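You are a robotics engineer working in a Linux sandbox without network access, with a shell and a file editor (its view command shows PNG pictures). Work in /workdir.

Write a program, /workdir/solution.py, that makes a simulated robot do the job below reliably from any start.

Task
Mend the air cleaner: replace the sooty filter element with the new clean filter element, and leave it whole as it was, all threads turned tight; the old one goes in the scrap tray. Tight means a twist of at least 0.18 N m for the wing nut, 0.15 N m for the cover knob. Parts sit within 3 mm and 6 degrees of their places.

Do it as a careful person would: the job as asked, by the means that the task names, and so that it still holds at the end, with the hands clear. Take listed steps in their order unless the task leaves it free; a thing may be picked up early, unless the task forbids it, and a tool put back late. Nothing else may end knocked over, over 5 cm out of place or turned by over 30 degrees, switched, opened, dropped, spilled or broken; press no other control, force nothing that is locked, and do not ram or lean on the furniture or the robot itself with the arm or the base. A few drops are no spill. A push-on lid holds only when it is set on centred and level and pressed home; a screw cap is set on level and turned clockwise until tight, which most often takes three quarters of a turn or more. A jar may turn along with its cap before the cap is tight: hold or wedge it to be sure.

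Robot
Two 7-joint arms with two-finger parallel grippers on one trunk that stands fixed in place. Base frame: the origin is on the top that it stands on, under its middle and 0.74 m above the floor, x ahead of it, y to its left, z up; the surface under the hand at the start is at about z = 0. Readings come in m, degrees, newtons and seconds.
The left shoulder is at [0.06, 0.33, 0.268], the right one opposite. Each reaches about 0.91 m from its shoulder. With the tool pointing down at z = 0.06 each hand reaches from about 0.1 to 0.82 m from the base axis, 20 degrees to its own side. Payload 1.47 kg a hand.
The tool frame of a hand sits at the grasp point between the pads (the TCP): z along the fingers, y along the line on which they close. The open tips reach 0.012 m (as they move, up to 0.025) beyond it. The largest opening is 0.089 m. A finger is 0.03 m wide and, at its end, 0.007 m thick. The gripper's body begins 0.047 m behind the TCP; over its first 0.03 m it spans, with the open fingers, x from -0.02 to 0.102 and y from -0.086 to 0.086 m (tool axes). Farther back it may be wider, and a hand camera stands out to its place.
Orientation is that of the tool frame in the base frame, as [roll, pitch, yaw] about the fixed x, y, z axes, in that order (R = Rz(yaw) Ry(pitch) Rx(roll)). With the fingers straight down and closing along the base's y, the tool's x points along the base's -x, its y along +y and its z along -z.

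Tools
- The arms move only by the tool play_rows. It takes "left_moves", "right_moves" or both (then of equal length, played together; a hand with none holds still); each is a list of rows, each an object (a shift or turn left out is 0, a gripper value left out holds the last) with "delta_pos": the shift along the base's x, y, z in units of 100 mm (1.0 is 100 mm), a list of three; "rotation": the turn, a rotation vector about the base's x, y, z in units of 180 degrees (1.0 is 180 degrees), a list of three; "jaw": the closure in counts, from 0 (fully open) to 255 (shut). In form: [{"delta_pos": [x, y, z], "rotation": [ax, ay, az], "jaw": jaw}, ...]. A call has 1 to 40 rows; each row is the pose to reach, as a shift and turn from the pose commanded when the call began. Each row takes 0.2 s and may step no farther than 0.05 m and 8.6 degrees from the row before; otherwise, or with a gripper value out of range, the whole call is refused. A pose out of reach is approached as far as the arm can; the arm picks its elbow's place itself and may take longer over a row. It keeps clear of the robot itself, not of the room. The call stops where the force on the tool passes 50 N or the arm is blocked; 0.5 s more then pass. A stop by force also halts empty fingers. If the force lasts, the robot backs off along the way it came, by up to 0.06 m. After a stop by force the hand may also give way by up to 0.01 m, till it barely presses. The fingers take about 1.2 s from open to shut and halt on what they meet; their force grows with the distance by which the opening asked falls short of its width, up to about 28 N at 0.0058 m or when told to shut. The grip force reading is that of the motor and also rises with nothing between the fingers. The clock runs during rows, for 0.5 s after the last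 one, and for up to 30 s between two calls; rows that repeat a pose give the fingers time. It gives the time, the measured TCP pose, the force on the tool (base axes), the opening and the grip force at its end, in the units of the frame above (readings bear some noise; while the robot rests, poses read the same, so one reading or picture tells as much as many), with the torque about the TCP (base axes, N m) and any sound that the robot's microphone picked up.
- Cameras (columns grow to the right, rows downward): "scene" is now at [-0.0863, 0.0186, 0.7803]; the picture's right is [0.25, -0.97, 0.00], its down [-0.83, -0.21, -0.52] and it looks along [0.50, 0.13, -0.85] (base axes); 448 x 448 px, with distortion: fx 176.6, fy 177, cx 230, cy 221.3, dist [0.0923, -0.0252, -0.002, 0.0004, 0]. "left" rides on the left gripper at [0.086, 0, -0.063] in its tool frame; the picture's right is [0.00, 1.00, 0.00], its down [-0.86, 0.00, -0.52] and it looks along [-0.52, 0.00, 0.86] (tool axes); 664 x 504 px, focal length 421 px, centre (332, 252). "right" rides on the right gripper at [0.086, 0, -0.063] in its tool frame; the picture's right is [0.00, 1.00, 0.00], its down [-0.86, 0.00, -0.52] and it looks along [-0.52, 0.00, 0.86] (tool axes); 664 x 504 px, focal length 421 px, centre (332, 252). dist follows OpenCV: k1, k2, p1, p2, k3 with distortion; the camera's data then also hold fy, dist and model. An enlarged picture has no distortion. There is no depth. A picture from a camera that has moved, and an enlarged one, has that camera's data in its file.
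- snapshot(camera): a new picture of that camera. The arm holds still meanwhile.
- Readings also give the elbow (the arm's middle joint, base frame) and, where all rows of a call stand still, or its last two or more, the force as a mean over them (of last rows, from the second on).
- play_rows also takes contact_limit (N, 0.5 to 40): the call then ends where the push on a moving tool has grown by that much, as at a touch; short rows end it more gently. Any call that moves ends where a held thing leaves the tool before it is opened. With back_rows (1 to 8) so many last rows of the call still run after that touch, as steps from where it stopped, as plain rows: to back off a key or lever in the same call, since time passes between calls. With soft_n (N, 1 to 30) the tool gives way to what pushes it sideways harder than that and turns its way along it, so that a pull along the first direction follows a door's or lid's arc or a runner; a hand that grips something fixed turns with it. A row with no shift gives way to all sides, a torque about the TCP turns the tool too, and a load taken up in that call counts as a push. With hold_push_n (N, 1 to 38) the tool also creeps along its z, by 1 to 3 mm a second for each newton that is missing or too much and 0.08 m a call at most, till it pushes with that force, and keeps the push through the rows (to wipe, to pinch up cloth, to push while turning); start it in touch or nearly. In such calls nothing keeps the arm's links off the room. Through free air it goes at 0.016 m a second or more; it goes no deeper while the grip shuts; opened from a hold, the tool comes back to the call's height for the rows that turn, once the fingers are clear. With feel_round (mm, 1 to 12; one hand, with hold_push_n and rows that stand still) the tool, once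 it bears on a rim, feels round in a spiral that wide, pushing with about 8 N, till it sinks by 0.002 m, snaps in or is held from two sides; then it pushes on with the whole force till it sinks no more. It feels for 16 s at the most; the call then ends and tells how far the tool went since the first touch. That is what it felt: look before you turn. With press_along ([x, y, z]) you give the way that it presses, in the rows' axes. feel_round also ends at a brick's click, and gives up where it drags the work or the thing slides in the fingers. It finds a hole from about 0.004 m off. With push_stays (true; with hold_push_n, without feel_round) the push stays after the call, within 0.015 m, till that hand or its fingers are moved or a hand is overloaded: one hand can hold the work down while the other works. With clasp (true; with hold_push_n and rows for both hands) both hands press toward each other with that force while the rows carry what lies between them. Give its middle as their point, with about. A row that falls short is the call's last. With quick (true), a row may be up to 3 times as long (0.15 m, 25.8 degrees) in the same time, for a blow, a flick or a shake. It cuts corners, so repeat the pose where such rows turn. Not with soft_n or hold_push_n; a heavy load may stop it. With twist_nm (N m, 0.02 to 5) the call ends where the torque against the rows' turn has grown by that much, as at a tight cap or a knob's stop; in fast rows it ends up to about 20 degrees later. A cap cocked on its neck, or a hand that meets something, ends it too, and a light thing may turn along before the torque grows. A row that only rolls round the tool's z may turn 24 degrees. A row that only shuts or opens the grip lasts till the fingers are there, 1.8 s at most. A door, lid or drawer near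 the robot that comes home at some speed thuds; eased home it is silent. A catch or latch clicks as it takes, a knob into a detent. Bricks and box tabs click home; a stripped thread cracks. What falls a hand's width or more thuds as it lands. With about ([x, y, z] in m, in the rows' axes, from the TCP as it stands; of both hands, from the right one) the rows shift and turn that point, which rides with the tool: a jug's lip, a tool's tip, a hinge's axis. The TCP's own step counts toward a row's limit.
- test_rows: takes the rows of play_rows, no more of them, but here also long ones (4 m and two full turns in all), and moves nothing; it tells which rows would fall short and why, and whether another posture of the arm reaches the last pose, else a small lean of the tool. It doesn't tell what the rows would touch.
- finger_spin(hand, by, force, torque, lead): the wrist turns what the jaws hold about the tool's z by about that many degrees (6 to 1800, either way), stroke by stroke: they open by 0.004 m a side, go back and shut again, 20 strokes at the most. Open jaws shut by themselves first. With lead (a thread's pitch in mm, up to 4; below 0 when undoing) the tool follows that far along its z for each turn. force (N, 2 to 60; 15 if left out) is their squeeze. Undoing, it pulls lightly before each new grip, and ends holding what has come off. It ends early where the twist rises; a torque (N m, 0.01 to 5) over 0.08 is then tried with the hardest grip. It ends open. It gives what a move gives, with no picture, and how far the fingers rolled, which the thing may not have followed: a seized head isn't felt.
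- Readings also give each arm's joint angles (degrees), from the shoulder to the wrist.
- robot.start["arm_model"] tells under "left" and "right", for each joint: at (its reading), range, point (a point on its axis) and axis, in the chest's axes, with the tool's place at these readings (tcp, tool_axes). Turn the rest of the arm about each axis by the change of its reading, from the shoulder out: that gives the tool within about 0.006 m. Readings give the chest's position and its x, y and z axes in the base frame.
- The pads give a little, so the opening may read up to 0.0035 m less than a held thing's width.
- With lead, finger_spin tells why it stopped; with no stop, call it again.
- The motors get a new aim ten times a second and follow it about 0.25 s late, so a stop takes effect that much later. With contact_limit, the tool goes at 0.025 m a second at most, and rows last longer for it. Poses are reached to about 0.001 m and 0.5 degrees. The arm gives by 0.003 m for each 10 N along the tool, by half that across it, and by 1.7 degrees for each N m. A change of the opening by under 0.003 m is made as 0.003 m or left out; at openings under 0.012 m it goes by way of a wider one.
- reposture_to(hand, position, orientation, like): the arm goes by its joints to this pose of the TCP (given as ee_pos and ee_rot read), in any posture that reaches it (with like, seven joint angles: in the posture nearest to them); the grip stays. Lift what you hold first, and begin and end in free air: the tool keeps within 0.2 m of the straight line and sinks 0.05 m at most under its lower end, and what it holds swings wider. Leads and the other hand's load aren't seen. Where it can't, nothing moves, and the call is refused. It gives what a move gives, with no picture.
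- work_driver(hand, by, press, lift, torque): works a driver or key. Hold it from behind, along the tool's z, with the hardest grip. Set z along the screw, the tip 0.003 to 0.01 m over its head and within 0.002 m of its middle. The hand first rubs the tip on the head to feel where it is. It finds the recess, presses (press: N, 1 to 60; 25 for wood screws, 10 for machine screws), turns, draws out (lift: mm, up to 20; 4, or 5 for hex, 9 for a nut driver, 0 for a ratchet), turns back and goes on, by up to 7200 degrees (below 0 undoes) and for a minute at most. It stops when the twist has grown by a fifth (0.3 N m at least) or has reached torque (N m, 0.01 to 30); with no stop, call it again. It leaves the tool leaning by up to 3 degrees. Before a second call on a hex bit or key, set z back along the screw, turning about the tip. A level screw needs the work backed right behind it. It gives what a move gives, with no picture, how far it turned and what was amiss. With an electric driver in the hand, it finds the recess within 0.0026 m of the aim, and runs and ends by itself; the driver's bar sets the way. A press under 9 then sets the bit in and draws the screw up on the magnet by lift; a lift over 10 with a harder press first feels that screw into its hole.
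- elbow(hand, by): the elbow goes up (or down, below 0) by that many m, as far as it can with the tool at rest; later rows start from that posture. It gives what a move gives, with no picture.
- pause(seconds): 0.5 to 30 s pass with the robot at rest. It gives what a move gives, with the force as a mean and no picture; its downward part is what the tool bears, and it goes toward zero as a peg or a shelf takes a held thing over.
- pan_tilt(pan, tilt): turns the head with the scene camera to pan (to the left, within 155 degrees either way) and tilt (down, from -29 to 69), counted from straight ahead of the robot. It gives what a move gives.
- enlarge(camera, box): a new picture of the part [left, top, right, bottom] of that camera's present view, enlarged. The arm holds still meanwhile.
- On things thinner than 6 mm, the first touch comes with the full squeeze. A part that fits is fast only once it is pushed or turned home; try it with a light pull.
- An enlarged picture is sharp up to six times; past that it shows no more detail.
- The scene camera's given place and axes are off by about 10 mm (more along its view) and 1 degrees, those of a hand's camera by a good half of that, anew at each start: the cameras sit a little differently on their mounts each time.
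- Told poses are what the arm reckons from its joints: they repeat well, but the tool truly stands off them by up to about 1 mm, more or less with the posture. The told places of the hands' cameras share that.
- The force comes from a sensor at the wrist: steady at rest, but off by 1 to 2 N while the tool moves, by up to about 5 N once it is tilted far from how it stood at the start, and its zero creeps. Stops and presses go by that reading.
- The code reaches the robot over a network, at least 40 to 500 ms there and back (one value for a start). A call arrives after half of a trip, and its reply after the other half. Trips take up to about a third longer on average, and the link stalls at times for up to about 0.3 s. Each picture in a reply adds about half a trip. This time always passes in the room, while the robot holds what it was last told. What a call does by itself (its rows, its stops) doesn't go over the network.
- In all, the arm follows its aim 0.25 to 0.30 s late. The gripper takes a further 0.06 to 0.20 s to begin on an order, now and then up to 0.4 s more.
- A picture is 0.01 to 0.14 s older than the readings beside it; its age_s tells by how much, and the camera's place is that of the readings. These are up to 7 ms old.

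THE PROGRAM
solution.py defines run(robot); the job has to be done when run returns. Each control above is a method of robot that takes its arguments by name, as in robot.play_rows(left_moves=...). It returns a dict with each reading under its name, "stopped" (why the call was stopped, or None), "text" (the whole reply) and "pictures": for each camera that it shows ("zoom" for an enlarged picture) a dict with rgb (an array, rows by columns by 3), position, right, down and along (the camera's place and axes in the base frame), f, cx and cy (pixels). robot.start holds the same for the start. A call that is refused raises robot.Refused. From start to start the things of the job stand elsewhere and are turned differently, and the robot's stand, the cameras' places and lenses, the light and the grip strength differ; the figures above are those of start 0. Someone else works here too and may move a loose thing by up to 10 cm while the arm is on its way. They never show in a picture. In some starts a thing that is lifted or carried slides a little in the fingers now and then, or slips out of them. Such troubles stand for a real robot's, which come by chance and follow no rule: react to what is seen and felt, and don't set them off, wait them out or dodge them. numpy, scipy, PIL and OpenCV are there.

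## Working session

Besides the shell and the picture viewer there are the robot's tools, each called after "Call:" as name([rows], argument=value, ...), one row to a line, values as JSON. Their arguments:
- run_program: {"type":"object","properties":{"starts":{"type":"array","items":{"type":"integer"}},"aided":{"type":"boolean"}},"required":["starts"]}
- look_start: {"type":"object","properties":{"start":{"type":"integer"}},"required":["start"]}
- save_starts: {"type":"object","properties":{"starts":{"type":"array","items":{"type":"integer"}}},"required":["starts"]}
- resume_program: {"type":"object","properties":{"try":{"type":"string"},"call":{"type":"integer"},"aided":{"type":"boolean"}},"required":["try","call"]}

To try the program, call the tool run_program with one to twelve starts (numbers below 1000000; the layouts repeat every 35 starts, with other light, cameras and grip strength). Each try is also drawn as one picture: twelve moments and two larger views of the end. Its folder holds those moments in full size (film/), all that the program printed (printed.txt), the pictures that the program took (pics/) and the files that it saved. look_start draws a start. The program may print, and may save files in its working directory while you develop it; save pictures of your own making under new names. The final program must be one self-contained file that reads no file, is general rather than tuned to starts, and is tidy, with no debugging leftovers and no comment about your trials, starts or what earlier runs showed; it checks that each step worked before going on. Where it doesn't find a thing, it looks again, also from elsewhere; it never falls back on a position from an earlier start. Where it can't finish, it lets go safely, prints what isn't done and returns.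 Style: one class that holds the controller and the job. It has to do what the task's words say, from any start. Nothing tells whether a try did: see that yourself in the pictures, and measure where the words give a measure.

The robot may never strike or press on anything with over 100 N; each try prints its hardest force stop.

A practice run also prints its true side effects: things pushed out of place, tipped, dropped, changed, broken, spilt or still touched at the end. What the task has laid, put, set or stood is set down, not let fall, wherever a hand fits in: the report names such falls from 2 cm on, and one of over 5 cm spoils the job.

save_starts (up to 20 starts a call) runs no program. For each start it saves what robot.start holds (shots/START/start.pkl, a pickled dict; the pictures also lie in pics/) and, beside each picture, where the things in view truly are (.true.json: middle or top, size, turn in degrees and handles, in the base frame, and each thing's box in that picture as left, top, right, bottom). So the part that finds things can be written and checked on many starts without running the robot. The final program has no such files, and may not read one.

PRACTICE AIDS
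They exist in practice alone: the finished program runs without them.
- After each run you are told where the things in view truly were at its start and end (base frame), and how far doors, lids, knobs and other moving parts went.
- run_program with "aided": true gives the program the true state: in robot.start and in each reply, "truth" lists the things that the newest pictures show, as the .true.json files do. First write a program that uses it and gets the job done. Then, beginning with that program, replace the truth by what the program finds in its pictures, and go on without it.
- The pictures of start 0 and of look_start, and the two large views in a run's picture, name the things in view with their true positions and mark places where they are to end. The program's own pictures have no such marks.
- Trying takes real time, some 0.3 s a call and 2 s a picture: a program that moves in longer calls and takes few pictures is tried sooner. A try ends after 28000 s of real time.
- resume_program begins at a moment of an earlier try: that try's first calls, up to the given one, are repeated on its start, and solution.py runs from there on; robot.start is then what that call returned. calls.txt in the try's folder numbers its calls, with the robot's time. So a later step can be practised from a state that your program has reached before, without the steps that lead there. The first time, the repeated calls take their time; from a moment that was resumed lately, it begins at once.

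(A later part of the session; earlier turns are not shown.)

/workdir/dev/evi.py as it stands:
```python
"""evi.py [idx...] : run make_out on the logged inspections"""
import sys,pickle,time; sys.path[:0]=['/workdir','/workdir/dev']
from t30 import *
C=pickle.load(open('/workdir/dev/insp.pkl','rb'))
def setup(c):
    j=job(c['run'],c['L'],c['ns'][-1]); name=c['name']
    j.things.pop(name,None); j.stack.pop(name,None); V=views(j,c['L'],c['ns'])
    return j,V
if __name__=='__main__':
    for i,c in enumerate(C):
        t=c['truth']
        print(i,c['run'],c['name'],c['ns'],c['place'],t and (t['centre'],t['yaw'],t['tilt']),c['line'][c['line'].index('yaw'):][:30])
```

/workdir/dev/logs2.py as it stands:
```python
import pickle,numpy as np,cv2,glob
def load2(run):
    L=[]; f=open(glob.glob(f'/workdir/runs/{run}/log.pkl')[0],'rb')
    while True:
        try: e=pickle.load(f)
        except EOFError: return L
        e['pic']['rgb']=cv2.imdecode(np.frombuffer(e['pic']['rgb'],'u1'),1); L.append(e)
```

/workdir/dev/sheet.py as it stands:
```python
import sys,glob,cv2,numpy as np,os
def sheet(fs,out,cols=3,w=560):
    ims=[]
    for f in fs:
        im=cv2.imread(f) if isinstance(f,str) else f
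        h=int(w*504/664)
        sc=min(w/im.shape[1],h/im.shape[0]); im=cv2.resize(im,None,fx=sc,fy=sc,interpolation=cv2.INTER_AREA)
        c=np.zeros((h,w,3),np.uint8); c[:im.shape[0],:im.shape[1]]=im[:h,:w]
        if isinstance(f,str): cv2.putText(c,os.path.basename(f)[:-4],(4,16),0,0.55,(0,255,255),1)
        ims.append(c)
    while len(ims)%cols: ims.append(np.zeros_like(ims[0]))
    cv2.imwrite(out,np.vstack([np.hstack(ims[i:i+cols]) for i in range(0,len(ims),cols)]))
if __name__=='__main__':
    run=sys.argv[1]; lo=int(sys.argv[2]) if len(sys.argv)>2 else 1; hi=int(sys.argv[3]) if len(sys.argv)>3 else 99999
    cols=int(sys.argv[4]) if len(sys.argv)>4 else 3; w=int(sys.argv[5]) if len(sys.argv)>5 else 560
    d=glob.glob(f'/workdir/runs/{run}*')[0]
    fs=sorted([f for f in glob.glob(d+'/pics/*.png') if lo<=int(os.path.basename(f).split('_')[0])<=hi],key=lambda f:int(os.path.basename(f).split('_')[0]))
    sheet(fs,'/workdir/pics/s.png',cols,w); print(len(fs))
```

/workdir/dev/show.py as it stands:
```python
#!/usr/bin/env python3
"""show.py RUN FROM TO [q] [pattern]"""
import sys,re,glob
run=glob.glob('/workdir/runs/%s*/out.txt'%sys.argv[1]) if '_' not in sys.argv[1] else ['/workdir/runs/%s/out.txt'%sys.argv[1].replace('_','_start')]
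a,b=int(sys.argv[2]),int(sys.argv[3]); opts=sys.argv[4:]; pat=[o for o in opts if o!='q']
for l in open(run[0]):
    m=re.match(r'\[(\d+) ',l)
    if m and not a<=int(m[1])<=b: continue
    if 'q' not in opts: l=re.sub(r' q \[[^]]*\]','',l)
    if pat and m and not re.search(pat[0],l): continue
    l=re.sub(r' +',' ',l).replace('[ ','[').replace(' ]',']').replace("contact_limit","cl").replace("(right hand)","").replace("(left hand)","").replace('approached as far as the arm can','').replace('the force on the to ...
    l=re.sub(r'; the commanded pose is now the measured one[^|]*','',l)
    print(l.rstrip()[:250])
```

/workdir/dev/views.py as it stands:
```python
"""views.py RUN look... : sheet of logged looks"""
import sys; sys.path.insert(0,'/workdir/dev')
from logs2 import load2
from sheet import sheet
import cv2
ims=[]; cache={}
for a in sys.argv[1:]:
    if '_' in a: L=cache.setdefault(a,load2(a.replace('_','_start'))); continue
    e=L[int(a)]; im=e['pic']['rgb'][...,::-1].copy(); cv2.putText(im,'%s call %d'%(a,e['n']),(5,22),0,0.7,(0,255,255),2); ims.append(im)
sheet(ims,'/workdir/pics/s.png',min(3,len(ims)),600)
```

```bash
cd /workdir; python3 dev/show.py 038_161 296 500 | grep -E "measure sleeve|TAKE|FIND|MADE|cl'|SLIP|SET|FIT|LINE|repo" | cut -c1-220 | awk '!/measure sleeve/ || c++<400' | head -90
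```

```text
[296 799 1407] TAKE right sleeve True
[298 830 1472] repo r 0 [0.2373 -0.3458 0.4194 -45.9] w 0.056 12.9 F [-0.3 -0.1 -0.4] Tz 0.0
[299 834 1479] repo r 0 [-0.0802 -0.5595 0.3934 179.9] w 0.056 12.1 F [-0.2 0.2 -0.7] Tz 0.0
[302 840 1490] SLIPPED in play_rows
[305 845 1495] FIND sleeve
[317 865 1523] measure sleeve shift [-1.9 5.5 3.1 -6.2 0. 0.] merit 0.33 err [-4.5 1.4 6.1 -1.2] tilt 90 2.1s
[317 865 1526] measure sleeve shift [-0. -3.9 -5.2 5.2 0. 0.] merit 0.32 err [-2.1 0.6 49.2 -0.2] tilt 90 2.4s
[317 865 1531] measure sleeve shift [-1.3 3.6 2.2 -1.8 0. 0.4] merit 0.35 err [0.8 3.3 5.2 -0.9] tilt 90 1.0s
[317 865 1533] measure sleeve shift [-4.2 3.9 4.2 -2.8 0. -1.6] merit 0.28 err [-2.2 1.8 48.2 0.2] tilt 90 0.7s
[317 865 1540] measure sleeve shift [-0.3 -0.3 0.1 0.1 0. -0.6] merit 0.57 err [-0.2 -0.2 30.8 0.2] tilt 90 1.2s
[317 865 1543] measure sleeve shift [0.3 0.1 0.4 -0.1 0. 0.4] merit 0.67 err [-0.2 -0.2 31.6 -0.2] tilt 90 1.8s
[317 865 1556] measure sleeve shift [-0.1 -0. -0.1 0.2 0.3 0.1] merit 0.89 err [-0. -0.1 31.2 0.4] tilt 90 3.2s
[317 865 1558] measure sleeve shift [-0.2 -0.3 0.2 -0.1 0.1 -0.4] merit 0.75 err [-0.1 -0. 31.1 0.3] tilt 90 1.5s
[317 865 1560] measure sleeve shift [0.1 -4.9 0.8 -3.3 7.3 -0.2] merit 0.29 err [-4.1 2.4 12.6 -2.1] tilt 90 1.0s
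[317 865 1562] measure sleeve shift [1.6 1.7 -2.5 -1.6 -1.6 -0.8] merit 0.29 err [-0.8 -0.2 54.8 0.3] tilt 90 1.9s
[317 865 1564] measure sleeve shift [-0. 0. -0. 0. 0. 0.] merit 0.89 err [-0. -0.1 31.2 0.4] tilt 90 0.9s
[317 865 1565] measure sleeve shift [-0. 0. -0. 0. 0. 0.] merit 0.89 err [-0. -0.1 31.2 0.4] tilt 90 0.9s
[317 865 1566] MADE OUT sleeve [-0.072 -0.6111 0.0285] yaw 19 tilt 90 merit 0.89 TRUE [-0.072, -0.611, 0.028] yaw -161.0 tilt 90
[322 902 1599] measure sleeve shift [-0.5 -0.3 -0.4 0. 0. 0.] merit 0.69 err [-0.4 -0.6 31.2 0.4] tilt 90 1.5s
[322 902 1599] LINE UP right sleeve (array([-0.071, -0.611, 0.05 , 19.388, 3.455, 0.156]), 'span 0.0410 price 7.7 after 36')
[325 910 1606] play r 10 {'cl': 6} [-0.0708 -0.611 0.0497 19.2] w 0.0568 0.0 F [0.1 0.3 -0.5] Tz 0.0
[327 914 1613] TAKE right sleeve True
[331 922 1631] measure sleeve shift [0.8 -0.1 1.6 -0.1 -0.8 0.] merit 0.58 err [1.8 -0.7 26.4 0.4] tilt 36 1.2s
[331 922 1631] SET DOWN sleeve tilt 36 [0.067 -0.6 0.047 -87.849 9.336 -55.036]
[334 930 1642] play r 8 {'cl': 4} [0.0674 -0.6003 0.0535 -88.] w 0.0364 1.6 F [3.6 4.7 -2.3] Tz 0.61
[335 932 1645] play r 6 {'cl': 3} [0.0678 -0.6004 0.0444 -88.] w 0.0368 1.5 F [3.2 4.5 -2.3] Tz 0.56 stopped in row 6 : TOUCH; the commanded pose now lies on the row's line, as far along as the tool got
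[338 936 1651] SET DOWN -> True
[338 936 1651] FIND sleeve
[349 959 1683] measure sleeve shift [1.9 0. 0.4 -1.2 0. 0.] merit 0.96 err [-0.4 0.6 0.4 -0.2] 2.2s
[349 959 1686] measure sleeve shift [1.9 -0.1 -0.3 1.2 0. 0.] merit 0.51 err [-0.4 0.6 41.3 -0.2] 1.7s
[349 959 1688] measure sleeve shift [0.1 0.2 0.4 -0.1 -0. -0.1] merit 0.97 err [-0.4 0.6 0.4 -0.2] 0.3s
[349 959 1689] measure sleeve shift [0.8 0.3 0.3 0.9 0. -1.1] merit 0.51 err [-0.7 0.6 41.3 -0.1] 0.3s
[349 959 1690] measure sleeve shift [-2.2 -5. -2. 1.4 0. 0.] merit 0.29 err [5.4 -0.6 26. -1.5] 0.3s
[349 959 1690] measure sleeve shift [1.1 2.7 -0.2 3.8 0. -1.] merit 0.28 err [3. 1.7 27.4 0.8] 0.4s
[349 959 1693] measure sleeve shift [0.2 0. -0.1 0.2 0.1 0.3] merit 0.97 err [-0.4 0.6 0.4 -0.3] 0.5s
[349 959 1694] measure sleeve shift [0.4 0.3 2.2 -1. -1. -1.] merit 0.52 err [-0.7 0.6 41.4 -0.1] 1.0s
[349 959 1695] measure sleeve shift [-3.3 -0.4 -2.7 -2.4 -2. 0.1] merit 0.32 err [3.3 -0.7 28.3 1.] 0.9s
[349 959 1696] measure sleeve shift [-2.5 0.6 -1.7 -3.8 -1.2 -2.4] merit 0.33 err [-1.1 2.8 30.3 0.] 0.8s
[349 959 1699] measure sleeve shift [-1.3 1.5 4.3 -7.9 -11.2 1.2] merit 0.32 err [3.9 9.2 20.5 8.7] 1.6s
[349 959 1701] measure sleeve shift [0.1 0.1 -0. -0.1 -0.2 0.1] merit 0.97 err [-0.4 0.6 0.4 -0.3] 1.9s
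[349 959 1703] measure sleeve shift [0.1 0.1 -0. -0.1 -0.2 0.1] merit 0.97 err [-0.4 0.6 0.4 -0.3] 0.6s
[349 959 1703] MADE OUT sleeve [0.0736 -0.5924 0.0209] yaw 89 tilt 0 merit 0.96 TRUE [0.074, -0.593, 0.021] yaw 89.0 tilt 0
[352 996 1737] repo r 0 [0.2159 -0.2888 0.3992 59.2] w 0.0576 0.1 F [-0.3 -0.2 -0.5] Tz 0.01
[353 999 1741] repo r 0 [0.0503 -0.1695 0.3696 90.2] w 0.0576 0.1 F [0. 0. -0.7] Tz 0.02
[358 1004 1750] LINE UP right old element (array([0.05 , -0.17 , 0.134, 90.061, 0. , 0.]), 'span 0.0400 price 0.0 after 0')
[361 1014 1759] play r 17 {'cl': 6} [0.0503 -0.1692 0.1332 90.] w 0.0576 0.0 F [0. 0.1 -0.4] Tz 0.01
[363 1019 1767] TAKE right old element True
[364 1026 1785] REFUSED reposture_to it found no way there; nothing moved
[365 1030 1791] repo r 0 [0.2037 -0.4175 0.4011 -58.1] w 0.04 28.0 F [0.4 0.7 -1.1] Tz 0.03
[370 1035 1811] SET DOWN old element tilt 12 [0.207 -0.418 0.068 -81.898 11.732 -0.007]
[373 1048 1830] play r 8 {'cl': 4} [0.2069 -0.4182 0.0737 -82.3] w 0.04 28.1 F [0.2 0.4 -1.] Tz 0.03
[374 1050 1832] play r 6 {'cl': 3} [0.2068 -0.4177 0.0677 -82.3] w 0.04 27.7 F [0.3 0.7 -0.9] Tz 0.02 stopped in row 5 : TOUCH; the commanded pose now lies on the row's line, as far along as the tool got
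[377 1055 1839] SET DOWN -> True
[384 1067 1858] LINE UP right new element (array([0.198, -0.139, 0.056, 104.779, 0. , 0.]), 'span 0.0400 price 0.0 after 0')
[387 1075 1865] play r 9 {'cl': 6} [0.1972 -0.1395 0.0562 105.2] w 0.0584 0.1 F [0. 0. -0.4] Tz 0.01
[389 1079 1872] TAKE right new element True
[398 1112 1939] play r 25 {'cl': 4} [0.0499 -0.1699 0.141 90.5] w 0.04 28.1 F [0. 0. -1.2] Tz 0.01
[399 1115 1943] play r 6 {'cl': 3} [0.0498 -0.17 0.1345 90.5] w 0.04 27.2 F [-0.1 0.2 0.1] Tz 0.02 stopped in row 5 : TOUCH; the commanded pose now lies on the row's line, as far along as the tool got
[404 1120 1953] FIT new element True
[407 1134 1972] repo r 0 [0.2696 -0.3226 0.3743 90.1] w 0.0584 0.1 F [0. 0.2 -0.3] Tz 0.02
[408 1136 1976] repo r 0 [0.0729 -0.5926 0.3691 88.9] w 0.0584 0.1 F [0. 0.1 -0.5] Tz 0.02
[412 1143 1985] measure sleeve shift [-0.1 -0. 0. -0. 0. 0.] merit 0.96 err [-0.4 0.5 0.4 -0.2] 1.2s
[412 1143 1985] LINE UP right sleeve (array([0.074, -0.593, 0.049, 88.786, 0. , 0.]), 'span 0.0560 price 0.0 after 0')
[415 1149 1991] play r 9 {'cl': 6} [0.0737 -0.5925 0.049 88.8] w 0.0752 0.0 F [-0.1 0. -0.5] Tz 0.01
[421 1158 2000] TAKE right sleeve False
[424 1161 2007] measure sleeve shift [17.1 13.8 -0. 2. 0. 0.] merit 0.11 err [2.2 -48.1 0.4 -1.3] 1.8s
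[424 1161 2007] FIND sleeve
[435 1185 2039] measure sleeve shift [2.2 -0.8 0.3 1.6 0. 0.] merit 0.96 err [0. 0.7 0.3 -0.4] 0.9s
[435 1185 2040] measure sleeve shift [2.2 0.7 -0.2 -1.6 0. 0.] merit 0.49 err [0. 0.7 41.2 -0.4] 0.7s
[435 1185 2041] measure sleeve shift [0.2 0.2 0.3 -0. 0. 0.1] merit 0.97 err [-0. 0.7 0.3 -0.4] 0.3s
[435 1185 2043] measure sleeve shift [0.2 1. 0.2 -1. 0. -0.3] merit 0.49 err [-0.1 0.7 41.2 -0.4] 0.3s
[435 1185 2044] measure sleeve shift [-1.4 -4.3 -2.6 -1.2 0. -0.3] merit 0.31 err [5.6 0.1 25.3 -2.2] 0.3s
[435 1185 2044] measure sleeve shift [3.3 4.2 -1.1 1.2 0. 0.2] merit 0.28 err [3.9 -0.3 27. -0.5] 0.3s
[435 1185 2047] measure sleeve shift [-0.1 0. -0.4 0.1 -0. 0.2] merit 0.97 err [-0. 0.7 0.3 -0.5] 0.6s
[435 1185 2049] measure sleeve shift [-0.6 -0.1 0.8 -0.9 0.9 0.5] merit 0.50 err [-0.1 0.7 41.3 -0.4] 1.4s
[435 1185 2053] measure sleeve shift [-1.8 -0.5 -3.2 1.1 -5.9 -0.3] merit 0.37 err [2.3 -1.3 25.8 0.5] 3.1s
[435 1185 2059] measure sleeve shift [-0.9 0.9 -1.1 0. -5.1 1.7] merit 0.36 err [2. 6.3 28.7 3.7] 4.2s
[435 1185 2065] measure sleeve shift [-0.6 4.9 2.6 -7.2 -8.7 0.5] merit 0.36 err [3.8 7.6 16.6 8.6] 4.1s
[435 1185 2067] measure sleeve shift [0.1 0.1 -0. -0.1 -0.2 0.1] merit 0.97 err [-0. 0.7 0.3 -0.5] 1.4s
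[435 1185 2068] measure sleeve shift [0.1 0.1 -0. -0.1 -0.2 0.1] merit 0.97 err [-0. 0.7 0.3 -0.5] 1.0s
[435 1185 2069] MADE OUT sleeve [0.058 -0.5263 0.0208] yaw 92 tilt 0 merit 0.96 TRUE [0.058, -0.527, 0.021] yaw 92.0 tilt 0
[438 1220 2113] repo r 0 [0.0578 -0.5259 0.37 -88.4] w 0.0752 0.1 F [0.1 0. -0.4] Tz 0.01
[445 1230 2130] measure sleeve shift [-0.4 -0.1 0.2 -0. 0. 0.] merit 0.95 err [0.1 0.3 0.5 -0.4] 0.9s
[445 1230 2130] LINE UP right sleeve (array([0.058, -0.527, 0.049, -88.439, 0. , 0.]), 'span 0.0560 price 4.0 after 0')
[448 1236 2137] play r 9 {'cl': 6} [0.0578 -0.5265 0.0501 -88.1] w 0.0752 0.1 F [0. 0. -0.2] Tz 0.02
[450 1241 2147] TAKE right sleeve True
[454 1253 2170] SLIPPED in reposture_to
[457 1257 2175] FIND sleeve
[471 1281 2210] measure sleeve shift [2.2 -0.4 0.9 -0.8 0. 0.] merit 0.97 err [0.2 0.4 0.9 0.2] 1.9s
[471 1281 2212] measure sleeve shift [2.2 0.4 -0.7 0.8 0. 0.] merit 0.50 err [0.2 0.4 41.7 0.2] 1.5s
```

```bash
cd /workdir; python3 dev/show.py 038_165 440 453 | cut -c1-220; python3 dev/show.py 038_161 415 421 | cut -c1-220;  python3 dev/show.py 038_161 448 455 | cut -c1-220; python3 dev/show.py 038_161 480 500 | cut -c1-220; python3 dev/show.py 038_148 380 410 | cut -c1-220; python3 dev/fits.py 038 "knob|nut" | cut -c1-200
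```

```text
[440 1249 2180] play r 1 [-0.1003 -0.5703 0.1287 -45.] w 0.0753 0.1 F [-0.9 0. 0.6] Tz -0.01
[442 1251 2184] look 47 right [-0.1003 -0.5702 0.1287 -45. 0.2 -0.1]
[442 1251 2186] measure sleeve shift [0. 0.2 0.5 -0. 0. 0.] merit 0.96 err [1.1 0.3 0.5 -0.] 1.6s
[442 1251 2186] LINE UP right sleeve (array([-0.1 , -0.57 , 0.049, -45.012, 0. , -0.]), 'span 0.0560 price 0.0 after 0')
[443 1254 2189] play r 1 [-0.1001 -0.5695 0.1297 -45.] w 0.0753 0.1 F [-0.8 0.7 1.] Tz 0.0
[444 1256 2191] play r 1 [-0.1001 -0.5688 0.0948 -45.] w 0.0753 0.1 F [-0.9 0. 0.9] Tz 0.0
[445 1258 2195] play r 9 {'cl': 6} [-0.1 -0.5693 0.0496 -45.] w 0.0753 0.0 F [-0.7 0. 0.8] Tz 0.0
[446 1261 2198] play r 1 [-0.1003 -0.5693 0.0497 -45.] w 0.0519 2.4 F [-1.1 0.3 2.] Tz 0.0 stopped in row 1 : the held thing left the tool
[447 1264 2202] play r 8 [-0.1001 -0.5695 0.1287 -44.9] w 0.0507 0.1 F [-0.7 0. 0.6] Tz 0.0
[450 1268 2207] play r 1 [-0.1001 -0.5695 0.1285 -44.9] w 0.0718 0.0 F [-0.8 0.2 0.7] Tz -0.01
[451 1270 2208] play r 5 [-0.1001 -0.5692 0.1894 -44.9] w 0.0718 0.0 F [-0.8 0.1 0.5] Tz 0.0
[452 1271 2209] play r 1 [-0.1002 -0.5692 0.1891 -44.9] w 0.0718 0.0 F [-0.7 0.1 0.6] Tz -0.01
[452 1271 2209] FIND sleeve
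[453 1273 2212] play r 2 [-0.1 -0.5696 0.2606 -44.9] w 0.0718 0.1 F [-1.2 0.2 0.6] Tz 0.0
DONE
[415 1149 1991] play r 9 {'cl': 6} [0.0737 -0.5925 0.049 88.8] w 0.0752 0.0 F [-0.1 0. -0.5] Tz 0.01
[416 1151 1993] play r 1 [0.0737 -0.5924 0.049 88.8] w 0.0512 0.1 F [-0.1 0. -0.5] Tz 0.02
[419 1155 1998] play r 1 [0.0737 -0.5924 0.0489 88.8] w 0.0752 0.0 F [-0.1 0. -0.5] Tz 0.02
[420 1157 1999] play r 5 [0.0734 -0.5922 0.1097 88.8] w 0.0752 0.0 F [0.1 0. -0.4] Tz 0.02
[421 1158 2000] play r 1 [0.0742 -0.592 0.129 88.8] w 0.0752 0.1 F [0. 0.1 -0.4] Tz 0.01
[421 1158 2000] TAKE right sleeve False
[421 1158 2001] approach right 2 -> 0 0.0s
DONE
[448 1236 2137] play r 9 {'cl': 6} [0.0578 -0.5265 0.0501 -88.1] w 0.0752 0.1 F [0. 0. -0.2] Tz 0.02
[449 1238 2141] play r 1 [0.0578 -0.5266 0.0506 -88.1] w 0.0516 1.5 F [0.2 -0.2 0.1] Tz 0.02
[450 1241 2147] play r 8 [0.0578 -0.5268 0.1303 -88.1] w 0.0516 1.8 F [0. 0.2 -0.5] Tz 0.02
[450 1241 2147] TAKE right sleeve True
[451 1249 2165] play r 7 [0.0583 -0.5265 0.395 -88.1] w 0.0508 0.1 F [0.2 -0.2 -0.4] Tz 0.02
[454 1253 2170] SLIPPED in reposture_to
[455 1254 2171] play r 1 [0.0581 -0.5267 0.3947 -88.2] w 0.072 0.1 F [0.2 0.1 -0.5] Tz 0.01
DONE
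[480 1325 2277] play r 1 [0.0555 -0.5336 0.0989 -90.7] w 0.0748 0.0 F [-0.2 1.2 0.] Tz 0.0
[481 1327 2280] play r 9 {'cl': 6} [0.0552 -0.5337 0.0532 -90.7] w 0.0748 0.1 F [-0.1 1. -0.3] Tz 0.0
[482 1330 2283] play r 1 [0.0558 -0.5337 0.0532 -90.7] w 0.0516 2.0 F [0. 0.2 1.5] Tz -0.02
[483 1333 2287] play r 9 [0.0561 -0.5334 0.1327 -90.7] w 0.0516 2.1 F [-0.1 0.9 -0.5] Tz 0.0
[483 1333 2287] TAKE right sleeve True
[484 1345 2312] play r 4 [0.0566 -0.5331 0.2622 -90.7] w 0.0516 1.7 F [0. 0.9 -0.1] Tz 0.01
[485 1347 2316] play r 6 [-0.0842 -0.5643 0.262 -134.8] w 0.0516 1.8 F [-1.1 -0.1 -0.1] Tz -0.01
[485 1347 2316] approach right 46 -> 8 19.6s
[487 1348 2319] look 54 right [-0.0843 -0.5643 0.2619 -134.7 20. 0.3]
[487 1348 2325] measure sleeve shift [1.2 -0.2 -3.9 -0.1 0.2 0.] merit 0.87 err [-0.7 -0.7 0.5 0.1] 5.5s
[487 1348 2325] SET DOWN sleeve tilt 0 [-0.084 -0.565 0.056 -134.854 19.798 0.049]
[488 1355 2333] play r 1 [-0.0841 -0.5644 0.2618 -134.9] w 0.052 1.9 F [-1. 0.1 0.] Tz -0.02
[489 1357 2337] play r 5 [-0.0839 -0.5645 0.0914 -134.9] w 0.0516 1.9 F [-1.1 -0.1 -0.3] Tz -0.03
[490 1360 2340] play r 8 {'cl': 4} [-0.0838 -0.5647 0.0624 -134.9] w 0.0516 2.2 F [-1.1 0. -0.1] Tz -0.02
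[491 1362 2343] play r 6 {'cl': 3} [-0.0842 -0.5649 0.054 -134.9] w 0.052 1.4 F [-1.2 -0.2 -0.2] Tz -0.01 stopped in row 5 : the held thing left the tool
[492 1364 2346] play r 1 [-0.0842 -0.565 0.0541 -134.9] w 0.0724 0.1 F [-1.1 -0.1 0.] Tz -0.01
[493 1366 2349] play r 5 [-0.0835 -0.565 0.1153 -134.9] w 0.0724 0.0 F [-1.1 0. -0.1] Tz -0.03
[494 1367 2350] play r 1 [-0.0836 -0.5651 0.1372 -134.9] w 0.0724 0.0 F [-1. 0. 0.1] Tz -0.02
[494 1367 2350] SET DOWN -> True
[496 1368 2352] look 55 right [-0.0837 -0.565 0.1369 -134.9 19.6 -0.2]
[496 1368 2354] measure sleeve shift [0.4 -0.4 0.3 0. 0. 0.] merit 0.95 err [-0.4 -0. 0.3 0.] 1.2s
[496 1368 2354] FIT sleeve False
[497 1372 2356] play r 4 [-0.0797 -0.5602 0.1374 -134.8] w 0.0724 0.0 F [0.4 0.1 -0.3] Tz 0.01
[498 1373 2358] play r 1 [-0.0796 -0.5604 0.1288 -134.8] w 0.0724 0.1 F [0.4 0.3 -0.3] Tz 0.01
[498 1373 2358] approach right 2 -> 1 3.7s
[499 1374 2359] play r 1 [-0.0796 -0.5602 0.1298 -134.9] w 0.0756 0.0 F [0.3 0.3 -0.2] Tz 0.01
DONE
[380 1058 1988] play l 9 {'cl': 6} [-0.0689 0.5692 0.0487 135.2] w 0.0752 0.1 F [0.9 0.5 0.9] Tz -0.02
[381 1061 1993] play l 1 [-0.069 0.5693 0.0485 135.2] w 0.0518 2.4 F [0.7 0.6 1.] Tz -0.04 stopped in row 1 : the held thing left the tool
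[382 1064 1997] play l 9 [-0.0693 0.5694 0.1291 135.1] w 0.0515 1.9 F [0.9 0.8 0.6] Tz -0.03
[382 1064 1997] TAKE left sleeve True
[383 1074 2019] play l 7 [-0.0683 0.5688 0.3943 135.1] w 0.0515 1.9 F [0.9 0.5 0.6] Tz -0.03
[384 1075 2022] play l 2 [-0.0684 0.5689 0.3941 135.1] w 0.0515 1.7 F [0.8 0.7 0.5] Tz -0.03
[385 1079 2029] repo l 0 [0.2435 0.3777 0.4127 21.9] w 0.0515 0.9 F [0.6 0.9 0.7] Tz -0.04
[386 1083 2037] repo l 0 [0.0994 0.1818 0.3944 -91.] w 0.0515 1.2 F [0.9 0.8 0.5] Tz -0.04
[387 1083 2046] test every row is in reach
[388 1088 2049] play l 4 [0.0993 0.1811 0.2605 -91.] w 0.0515 2.4 F [1. 1. 0.7] Tz -0.03
[388 1088 2049] approach left 2 -> 1 51.9s
[390 1089 2053] look 39 left [0.0993 0.1812 0.2611 -91. -0.1 0.1]
[390 1089 2059] measure sleeve shift [1.8 -0.9 -1.5 0. 0.9 0.] merit 0.91 err [-0.5 -1.3 0.6 -1.] 5.9s
[390 1089 2059] measure cleaner shift [0.5 -0.1 -0.5 0. 0. 0.] merit 0.80 err [129.8 349. -0. 44.5] 0.2s
[391 1096 2071] play l 1 [0.102 0.1844 0.2607 -91.5] w 0.0515 2.0 F [0.7 0.7 0.6] Tz -0.03
[392 1098 2073] play l 1 [0.1014 0.1849 0.2333 -91.5] w 0.0515 1.9 F [0.7 1. 0.8] Tz -0.02
[393 1103 2083] play l 24 {'cl': 4} [0.101 0.1843 0.1506 -91.5] w 0.0526 2.7 F [0.3 0.6 0.8] Tz -0.04 stopped in row 23 : TOUCH; the commanded pose now lies on the row's line, as far along as the tool got
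[394 1105 2086] play l 4 {'cl': 4} [0.101 0.1838 0.1453 -91.5] w 0.0562 15.0 F [0.8 0.7 0.7] Tz -0.02 stopped in row 4 : TOUCH; the commanded pose now lies on the row's line, as far along as the tool got
[395 1106 2089] play l 2 {'cl': 4} [0.1015 0.1837 0.1449 -91.5] w 0.0562 15.6 F [0.8 0.3 0.7] Tz -0.04 stopped in row 2 : TOUCH; the commanded pose now lies on the row's line, as far along as the tool got
[396 1109 2095] play l 12 [0.1012 0.1846 0.2611 -91.5] w 0.0562 14.9 F [0.6 0.4 0.7] Tz -0.03
[396 1109 2095] FIT sleeve False
[397 1109 2101] test every row is in reach
[398 1113 2104] play l 1 [0.101 0.1845 0.2622 -91.5] w 0.0562 15.2 F [0.4 0.7 0.4] Tz -0.03
[399 1114 2106] play l 2 [0.101 0.1844 0.2631 -91.] w 0.0562 14.9 F [0.6 0.8 0.3] Tz -0.03
[399 1114 2106] approach left 2 -> 1 10.9s
[401 1115 2110] look 40 left [0.1009 0.1844 0.263 -91. -0.8 -0.1]
[401 1115 2125] measure sleeve shift [-2.6 -0.1 2.1 0.3 -6.8 0.] merit 0.88 err [-1.1 -1.4 7.2 -0.6] tilt 8 15.3s
[401 1115 2126] measure cleaner shift [-0.1 0.1 -0.6 0. 0. 0.] merit 0.87 err [129.7 348.9 -0. 44.5] 0.5s
[402 1132 2153] play l 1 [0.1006 0.1813 0.2617 -91.5] w 0.0562 15.1 F [0.8 0.6 0.4] Tz -0.02
[403 1135 2158] play l 1 [0.1006 0.1809 0.2311 -91.6] w 0.0562 15.2 F [0.5 0.3 0.4] Tz -0.01
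[404 1140 2175] play l 24 {'cl': 4} [0.1007 0.1803 0.1375 -91.6] w 0.0562 15.4 F [0.8 -0.4 1.4] Tz 0.0 stopped in row 24 : TOUCH; the commanded pose now lies on the row's line, as far along as the tool got
[405 1142 2178] play l 7 {'cl': 3} [0.1007 0.1804 0.1377 -91.6] w 0.0562 14.9 F [0.7 0. 0.9] Tz -0.01 stopped in row 2 : TOUCH; the commanded pose now lies on the row's line, as far along as the tool got
[406 1143 2181] play l 1 [0.1011 0.1813 0.1375 -91.6] w 0.0752 0.1 F [0.7 0.5 0.4] Tz -0.01
[407 1146 2184] play l 5 [0.1014 0.1804 0.1975 -91.6] w 0.0752 0.1 F [1.1 0.5 0.2] Tz -0.01
[408 1147 2186] play l 1 [0.102 0.1813 0.232 -91.7] w 0.0752 0.0 F [0.9 0.6 0.5] Tz -0.03
[410 1148 2190] look 41 left [0.102 0.1814 0.2318 -91.7 0.4 0.2]
[410 1148 2190] measure cleaner shift [0.2 -0.2 -0.7 -0.1 -0.1 -0.1] merit 0.79 err [129.8 349. -0. 44.4] 0.3s
[410 1148 2191] measure cleaner shift [-0.5 -0.5 -0.7 -0.1 0. 0.] merit 0.85 err [129.7 348.7 -0. 44.4] 0.3s
[410 1148 2191] measure sleeve shift [-1.2 0.6 0.1 -0.6 -0.5 -0.1] merit 0.94 err [-0.7 0.2 0.1 -0.9] 0.5s
[410 1148 2191] FIT sleeve True
DONE
148 l nut True  part [ 2.  -0.8] cl [-0.2  0. ] miss [-2.2  0.8] drift [ 0.4 -0.3] z 0.1776 yaw -0 [1.6 0.7 0.8] 0.71 172 1.2s
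148 l knob True  part [ 0.1 -1. ] cl [-0.6  0.3] miss [-0.7  1.3] drift [-0.1 -1.1] z 0.1993 yaw -30 [0.  0.6 1.3] 0.67 169 0.7s
149 l nut True  part [-0.6  0.1] cl [-0.1  0.7] miss [0.5 0.6] drift [-0.3  0.5] z 0.1716 yaw -75 [-0.5  0.   1. ] 0.70 169 3.0s
149 l knob True  part [-1.1  0.4] cl [-0.2  1. ] miss [0.9 0.6] drift [ 0.  -1.3] z 0.1992 yaw 30 [-0.4  0.1  0.6] 0.78 164 0.6s
158 r nut True  part [-0.7  0. ] cl [-0.3  0.2] miss [0.4 0.2] drift [0.1 0. ] z 0.1724 yaw -165 [-0.8 -0.5 -0.7] 0.71 173 tilt 1 
158 r knob True  part [0.3 1.1] cl [-0.5  0.5] miss [-0.8 -0.6] drift [0.2 0.1] z 0.1995 yaw -120 [ 0.2 -0.6 -0.6] 0.76 168 0.6s
161 r nut True  part [-0.7  0.4] cl [-0.2  0.5] miss [0.5 0.1] drift [ 0.5 -0.2] z 0.1741 yaw 165 [0.6 0.2 0.1] 0.74 172 tilt 1 
161 r knob True  part [1.5 0.6] cl [0.2 0.3] miss [-1.3 -0.3] drift [ 1.3 -0.3] z 0.1985 yaw 180 [0.5 0.1 0.2] 0.74 168 0.8s
163 r nut True  part [-1. -0.] cl [-0.3  0.4] miss [0.7 0.4] drift [ 0.4 -0.5] z 0.1714 yaw -180 [ 0.2 -0.1  0.6] 0.67 173 10.7s
163 r knob True  part [ 0.9 -0.3] cl [-0.5  0.1] miss [-1.4  0.4] drift [ 0.  -0.1] z 0.2016 yaw -150 [0.  0.  0.7] 0.73 168 0.5s
165 r nut True  part [-1.2 -0.5] cl [-0.2 -0.3] miss [1.  0.2] drift [-0.4 -0.3] z 0.1731 yaw 135 [-0.9  0.1  1.4] 0.74 172 3.6s
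165 r knob False part [ 0.7 -0.1] cl [-0.3 -0.3] miss [-1.  -0.2] drift [0.  0.6] z 0.2018 yaw -180 [-0.7 -0.4  2.1] 0.70 167 0.5s
165 r knob False part [ 1.4 -0.6] cl [-0.3 -0.3] miss [-1.7  0.3] drift [0.2 0.2] z 0.2019 yaw -180 [-0.8 -0.4  1.8] 0.77 167 tilt 2 
165 r knob True  part [ 0.9 -0.3] cl [-0.4 -0.3] miss [-1.3  0. ] drift [ 0.  -0.2] z 0.2017 yaw 165 [-1.  -0.3  1.9] 0.74 166 0.5s
170 l nut True  part [0.2 0.5] cl [0.1 0.9] miss [-0.1  0.4] drift [0.6 0.8] z 0.1714 yaw -75 [0.4 1.  0.1] 0.68 168 5.6s
170 l knob True  part [-0.7  1. ] cl [0.1 0.9] miss [ 0.8 -0.1] drift [-0.2  0.3] z 0.1980 yaw -75 [ 0.6  1.  -0.8] 0.77 165 3.3s
172 r nut True  part [0.1 0.2] cl [0.1 0.1] miss [-0.  -0.1] drift [ 0.  -0.1] z 0.1753 yaw -135 [-0.4 -0.2  0. ] 0.71 172 8.8s
172 r knob True  part [1.1 1. ] cl [0.1 0.1] miss [-1.  -0.9] drift [0.9 0.6] z 0.2003 yaw -151 [ 2.   2.5 -0.7] 0.73 168 0.7s
```

```bash
cd /workdir; python3 dev/views.py 038_152 39 44; cat dev/t34.py | head -60; python3 dev/show.py 038_152 367 400 | grep -v "play\|test" | cut -c1-200
```

```text
import sys; sys.path[:0]=['/workdir','/workdir/dev']
from evi import *
quiet=sys.argv[1]=='q'
for i in (map(int,sys.argv[1+quiet:])):
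    c=C[i]; j,V=setup(c); t=c['truth']; name=c['name']; place=j.frame(*c['place'])
    if t and t['centre'][2]>0.08: place=j.seat_of(name,0)
    m=j.measure
    def ml(*a):
        t0=time.time(); p,q=m(*a)
        if not quiet: print('   tilt %3.0f low %.4f'%(j.tilt_of(a[2]),j.lowest(name,a[2])),'->',j.apply(p,(0,0,S.PARTS[name]['size'][2]/2)).round(3),'tilt %3.0f low %.4f merit %.2f col %s %.1fs'%(j.tilt_of(p),j.lowest(name,p),q,j.coloured_like(name,V,p),time.time()-t0))
        return p,q
    j.measure=ml
    t0=time.time(); pose,merit=j.make_out(name,V,place); ce=j.apply(pose,(0,0,S.PARTS[name]['size'][2]/2))
    there=t and np.linalg.norm(np.array(t['centre'][:2])-place[:2,3])<0.06
    right=there and np.linalg.norm(ce-t['centre'])<0.008 and abs(j.tilt_of(pose)-t['tilt'])<12
    verdict=('ok' if right else 'WRONG') if merit>=S.SURE else 'MISSED' if there else 'ok-none'
    print(i,verdict,name,ce.round(3),'tilt %.0f merit %.2f'%(j.tilt_of(pose),merit),'TRUE',t and (t['centre'],t['tilt']),'%.0fs'%(time.time()-t0),flush=True)
[367 1059 1862] FIND new element
[369 1064 1868] approach right 48 -> 12 6.5s
[371 1065 1871] look 40 right [0.1004 -0.0901 0.2499 89.9 0.1 0.2]
[372 1073 1880] approach right 48 -> 28 8.1s
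[374 1074 1883] look 41 right [0.0739 -0.135 0.2498 -150.1 0. -0.3]
[374 1074 1885] measure new element shift [6.3 13. -5.6 -3.9 0. 0.] merit 0.33 err [-23.8 6. -62.6 -4.9] tilt 45 2.2s
[374 1074 1888] measure new element shift [-12.2 -1.5 -4.3 9. 0. 0.] merit 0.25 err [-12.2 -12.5 -4.7 -10.] tilt 45 1.5s
[374 1074 1891] measure new element shift [-1.8 1.6 -4.5 -7.3 0. -1.3] merit 0.24 err [-6.2 10.5 -61.4 43.9] tilt 45 0.9s
[374 1074 1895] measure new element shift [-6.5 5.6 -3.9 -6.1 0. -1.4] merit 0.23 err [-16.4 14.6 -12.3 17.3] tilt 45 1.0s
[374 1074 1897] measure new element shift [4.2 -6.5 -4.8 9.3 0. -1.] merit 0.22 err [-20.5 -9.2 -35.4 4.] tilt 45 0.6s
[374 1074 1898] measure new element shift [-2.1 2.3 1.4 -6.6 -0. -0.7] merit 0.37 err [-22.3 -13.6 -29.1 0.7] tilt 45 0.4s
[374 1074 1907] measure new element shift [1.4 -3.1 2.5 -7. 4.2 -0.3] merit 0.20 err [-8.2 -6.9 -8.5 -30.7] tilt 45 4.7s
[374 1074 1910] measure new element shift [-1.9 -0.8 -3.7 -3.1 9.1 1.5] merit 0.25 err [-17.4 -13.1 -8.7 1.6] tilt 45 2.0s
[374 1074 1912] measure new element shift [3.9 -3.6 -2.7 16.1 -0.9 0.9] merit 0.19 err [-9.5 8.9 -16.5 1.7] tilt 45 1.5s
[374 1074 1916] measure new element shift [-0.4 0. 3.2 0.7 -3.8 1.] merit 0.21 err [-13.4 13.5 12.6 2.5] tilt 45 3.1s
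[374 1074 1918] measure new element shift [1.4 0.9 1. 3.7 -3.2 0.5] merit 0.27 err [-8.3 4.5 -15.4 -15.4] tilt 45 1.1s
[374 1074 1919] measure new element shift [1.1 -1.9 0.1 5. -13. -0.5] merit 0.30 err [-21.9 1.6 -62.5 0.2] tilt 45 0.8s
[374 1074 1920] measure new element shift [1.1 -1.9 0.1 5. -13. -0.5] merit 0.30 err [-21.9 1.6 -62.5 0.2] tilt 45 0.8s
[374 1074 1921] MADE OUT new element [0.0872 -0.114 0.0964] yaw 86 tilt 0 merit 0.33 TRUE [0.111, -0.12, 0.171] yaw -89.0 tilt 45
[376 1108 1951] approach right 48 -> 29 29.5s
[378 1110 1954] look 42 right [0.0769 -0.1364 0.3403 -150.1 -0.3 0.1]
[378 1110 1955] search new element 1 [0.2026 -0.1036 0. 84.] 0.43 err [91.6 16.4 -135. -7.] tilt 45 0.6s
[380 1118 1963] approach right 48 -> 28 8.3s
[382 1119 1967] look 43 right [0.1764 -0.1196 0.1599 -149.5 0.3 0.1]
[383 1125 1972] approach right 48 -> 12 5.1s
[385 1126 1975] look 44 right [0.2031 -0.0734 0.1602 89.9 -0.1 0.]
[385 1126 1977] measure new element shift [-4.9 13.5 1.9 -15.1 0. 0.] merit 0.12 err [77.6 13. -133.1 -22.1] tilt 45 2.1s
[385 1126 1978] measure new element shift [-5.1 -9.9 3.4 8.8 0. 0.] merit 0.09 err [81.2 12.3 -90.4 -15.8] tilt 45 0.7s
[385 1126 1979] measure new element shift [1.9 -1.2 -0.4 3.3 0. 1.] merit 0.15 err [18.6 -48.8 -135.4 -50.4] tilt 45 0.3s
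[385 1126 1980] measure new element shift [3.1 5. 1.3 -13.6 0. -0.4] merit 0.10 err [-80.5 90.5 -85.1 69.1] tilt 45 0.3s
[385 1126 1981] measure new element shift [1.2 4.2 1.5 -15. 0. -2.3] merit 0.22 err [5.3 -41.4 -107.6 43.3] tilt 45 0.4s
[385 1126 1981] measure new element shift [4.6 -4.5 -0.1 0.7 0. -1.2] merit 0.14 err [25.8 -26.5 -108.8 -17.2] tilt 45 0.4s
[385 1126 1984] measure new element shift [0.3 -2.2 0.6 -1.5 0.8 4.4] merit 0.11 err [55. 171.4 -83.3 76.9] tilt 45 0.6s
[385 1126 1985] measure new element shift [1.7 1.1 1.1 -3. 6.2 1.6] merit 0.10 err [60.2 170.2 -83.7 51.9] tilt 45 0.7s
[385 1126 1986] measure new element shift [0. 1.4 1.7 -12.4 6.9 -1.9] merit 0.29 err [17.1 -14.9 -78.9 -74.6] tilt 45 1.3s
[385 1126 1988] measure new element shift [0.6 0.5 -0.2 0.4 3. -3.] merit 0.15 err [66.4 16.3 51.3 51.3] tilt 45 1.7s
[385 1126 1989] measure new element shift [-0. 0. -0. 0. 0. -0.] merit 0.00 err [151. -19.4 37.7 79.] tilt 45 1.0s
[385 1126 1992] measure new element shift [0.9 -1.1 3. -2.9 1.6 -0.9] merit 0.27 err [18.2 -15.6 -75.9 -77.4] tilt 45 2.2s
[385 1126 1993] measure new element shift [0.9 -1.1 3. -2.9 1.6 -0.9] merit 0.27 err [18.2 -15.6 -75.9 -77.4] tilt 45 0.8s
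[385 1126 1994] MADE OUT new element [0.1281 -0.1349 0.0795] yaw 16 tilt 13 merit 0.29 TRUE [0.111, -0.12, 0.171] yaw -89.0 tilt 45
[387 1151 2012] approach right 48 -> 13 18.3s
[389 1153 2015] look 45 right [0.1022 -0.092 0.4598 89.9 -0.1 0.]
[389 1153 2017] search new element 2 [0.3935 0.1691 0. 48.] 0.22 err [282.5 289.1 -135. -43.] tilt 45 1.2s
[389 1153 2018] search new element 2 [0.3935 0.1691 0. 48.] 0.22 err [282.5 289.1 -135. -43.] tilt 45 1.1s
[391 1164 2030] approach right 48 -> 30 12.0s
[393 1166 2034] look 46 right [0.2895 0.109 0.1603 -150.1 0.2 0.]
[394 1172 2040] approach right 48 -> 12 6.2s
[396 1173 2044] look 47 right [0.3936 0.1999 0.1602 89.9 0. 0.]
[396 1173 2045] measure new element shift [-11.5 -0.5 -6.1 13.1 0. 0.] merit 0.09 err [275.1 280.3 -141.1 -29.9] tilt 45 1.0s
[396 1173 2046] measure new element shift [11.1 -10.7 1.6 -9.8 0. 0.] merit 0.09 err [281.9 304.5 -88.6 -33.2] tilt 45 0.9s
[396 1173 2049] measure new element shift [1.3 3.3 -0.4 10.1 0. -0.4] merit 0.09 err [275.6 407.3 -135.4 -82.8] tilt 45 1.4s
[396 1173 2053] measure new element shift [1.3 1.8 0.8 -5.3 0. -0.3] merit 0.16 err [268. 414.5 -85.6 38.8] tilt 45 1.8s
[396 1173 2058] measure new element shift [-0.3 -1.8 -0.2 -2.3 0. -2.2] merit 0.27 err [282. 426.3 -109.3 -32.4] tilt 45 2.1s
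[396 1173 2060] measure new element shift [-0. 0. 0. -0. 0. 0.] merit 0.00 err [376.6 181.2 -108.2 85.7] tilt 45 1.8s
[396 1173 2065] measure new element shift [1.1 1.3 -0.1 2.9 3.8 1.4] merit 0.21 err [192.2 271.9 41.7 -26.9] tilt 45 1.7s
[396 1173 2068] measure new element shift [-0.5 1.6 1.6 -8.4 -2.5 1.3] merit 0.14 err [190.2 271.8 24.7 -71.6] tilt 45 2.3s
[396 1173 2073] measure new element shift [-0. -0. 0.9 -0.2 -3. -1.6] merit 0.06 err [251.8 367.5 99.3 -5.5] tilt 45 5.0s
[396 1173 2074] measure new element shift [-0.2 -1.4 -0.6 -8.8 3.3 2.1] merit 0.16 err [212.5 263.3 17. -28.4] tilt 45 1.4s
[396 1173 2075] measure new element shift [-0. 0. 0. -0. 0. 0.] merit 0.00 err [362.6 209.8 -22.8 14.6] tilt 45 1.1s
[396 1173 2077] measure new element shift [-1.1 -1.1 -1.8 -1.2 -10.5 1.7] merit 0.08 err [280.1 283.9 -136.8 -44.2] tilt 45 1.6s
[396 1173 2079] measure new element shift [-1.1 -1.1 -1.8 -1.2 -10.5 1.7] merit 0.08 err [280.1 283.9 -136.8 -44.2] tilt 45 1.6s
[396 1173 2080] MADE OUT new element [0.3935 0.1691 0.024] yaw 48 tilt 0 merit 0.00 TRUE [0.111, -0.12, 0.171] yaw -89.0 tilt 45
[400 1214 2127] repo r 0 [0.5676 -0.2758 0.3978 31.6] w 0.056 0.0 F [-0.7 -0.5 -0.8] Tz -0.05
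GAVE UP the new element is not to be found
Not finished: the new element is not to be found. Not put in place: new element, sleeve, plate, nut, cover, knob.
```

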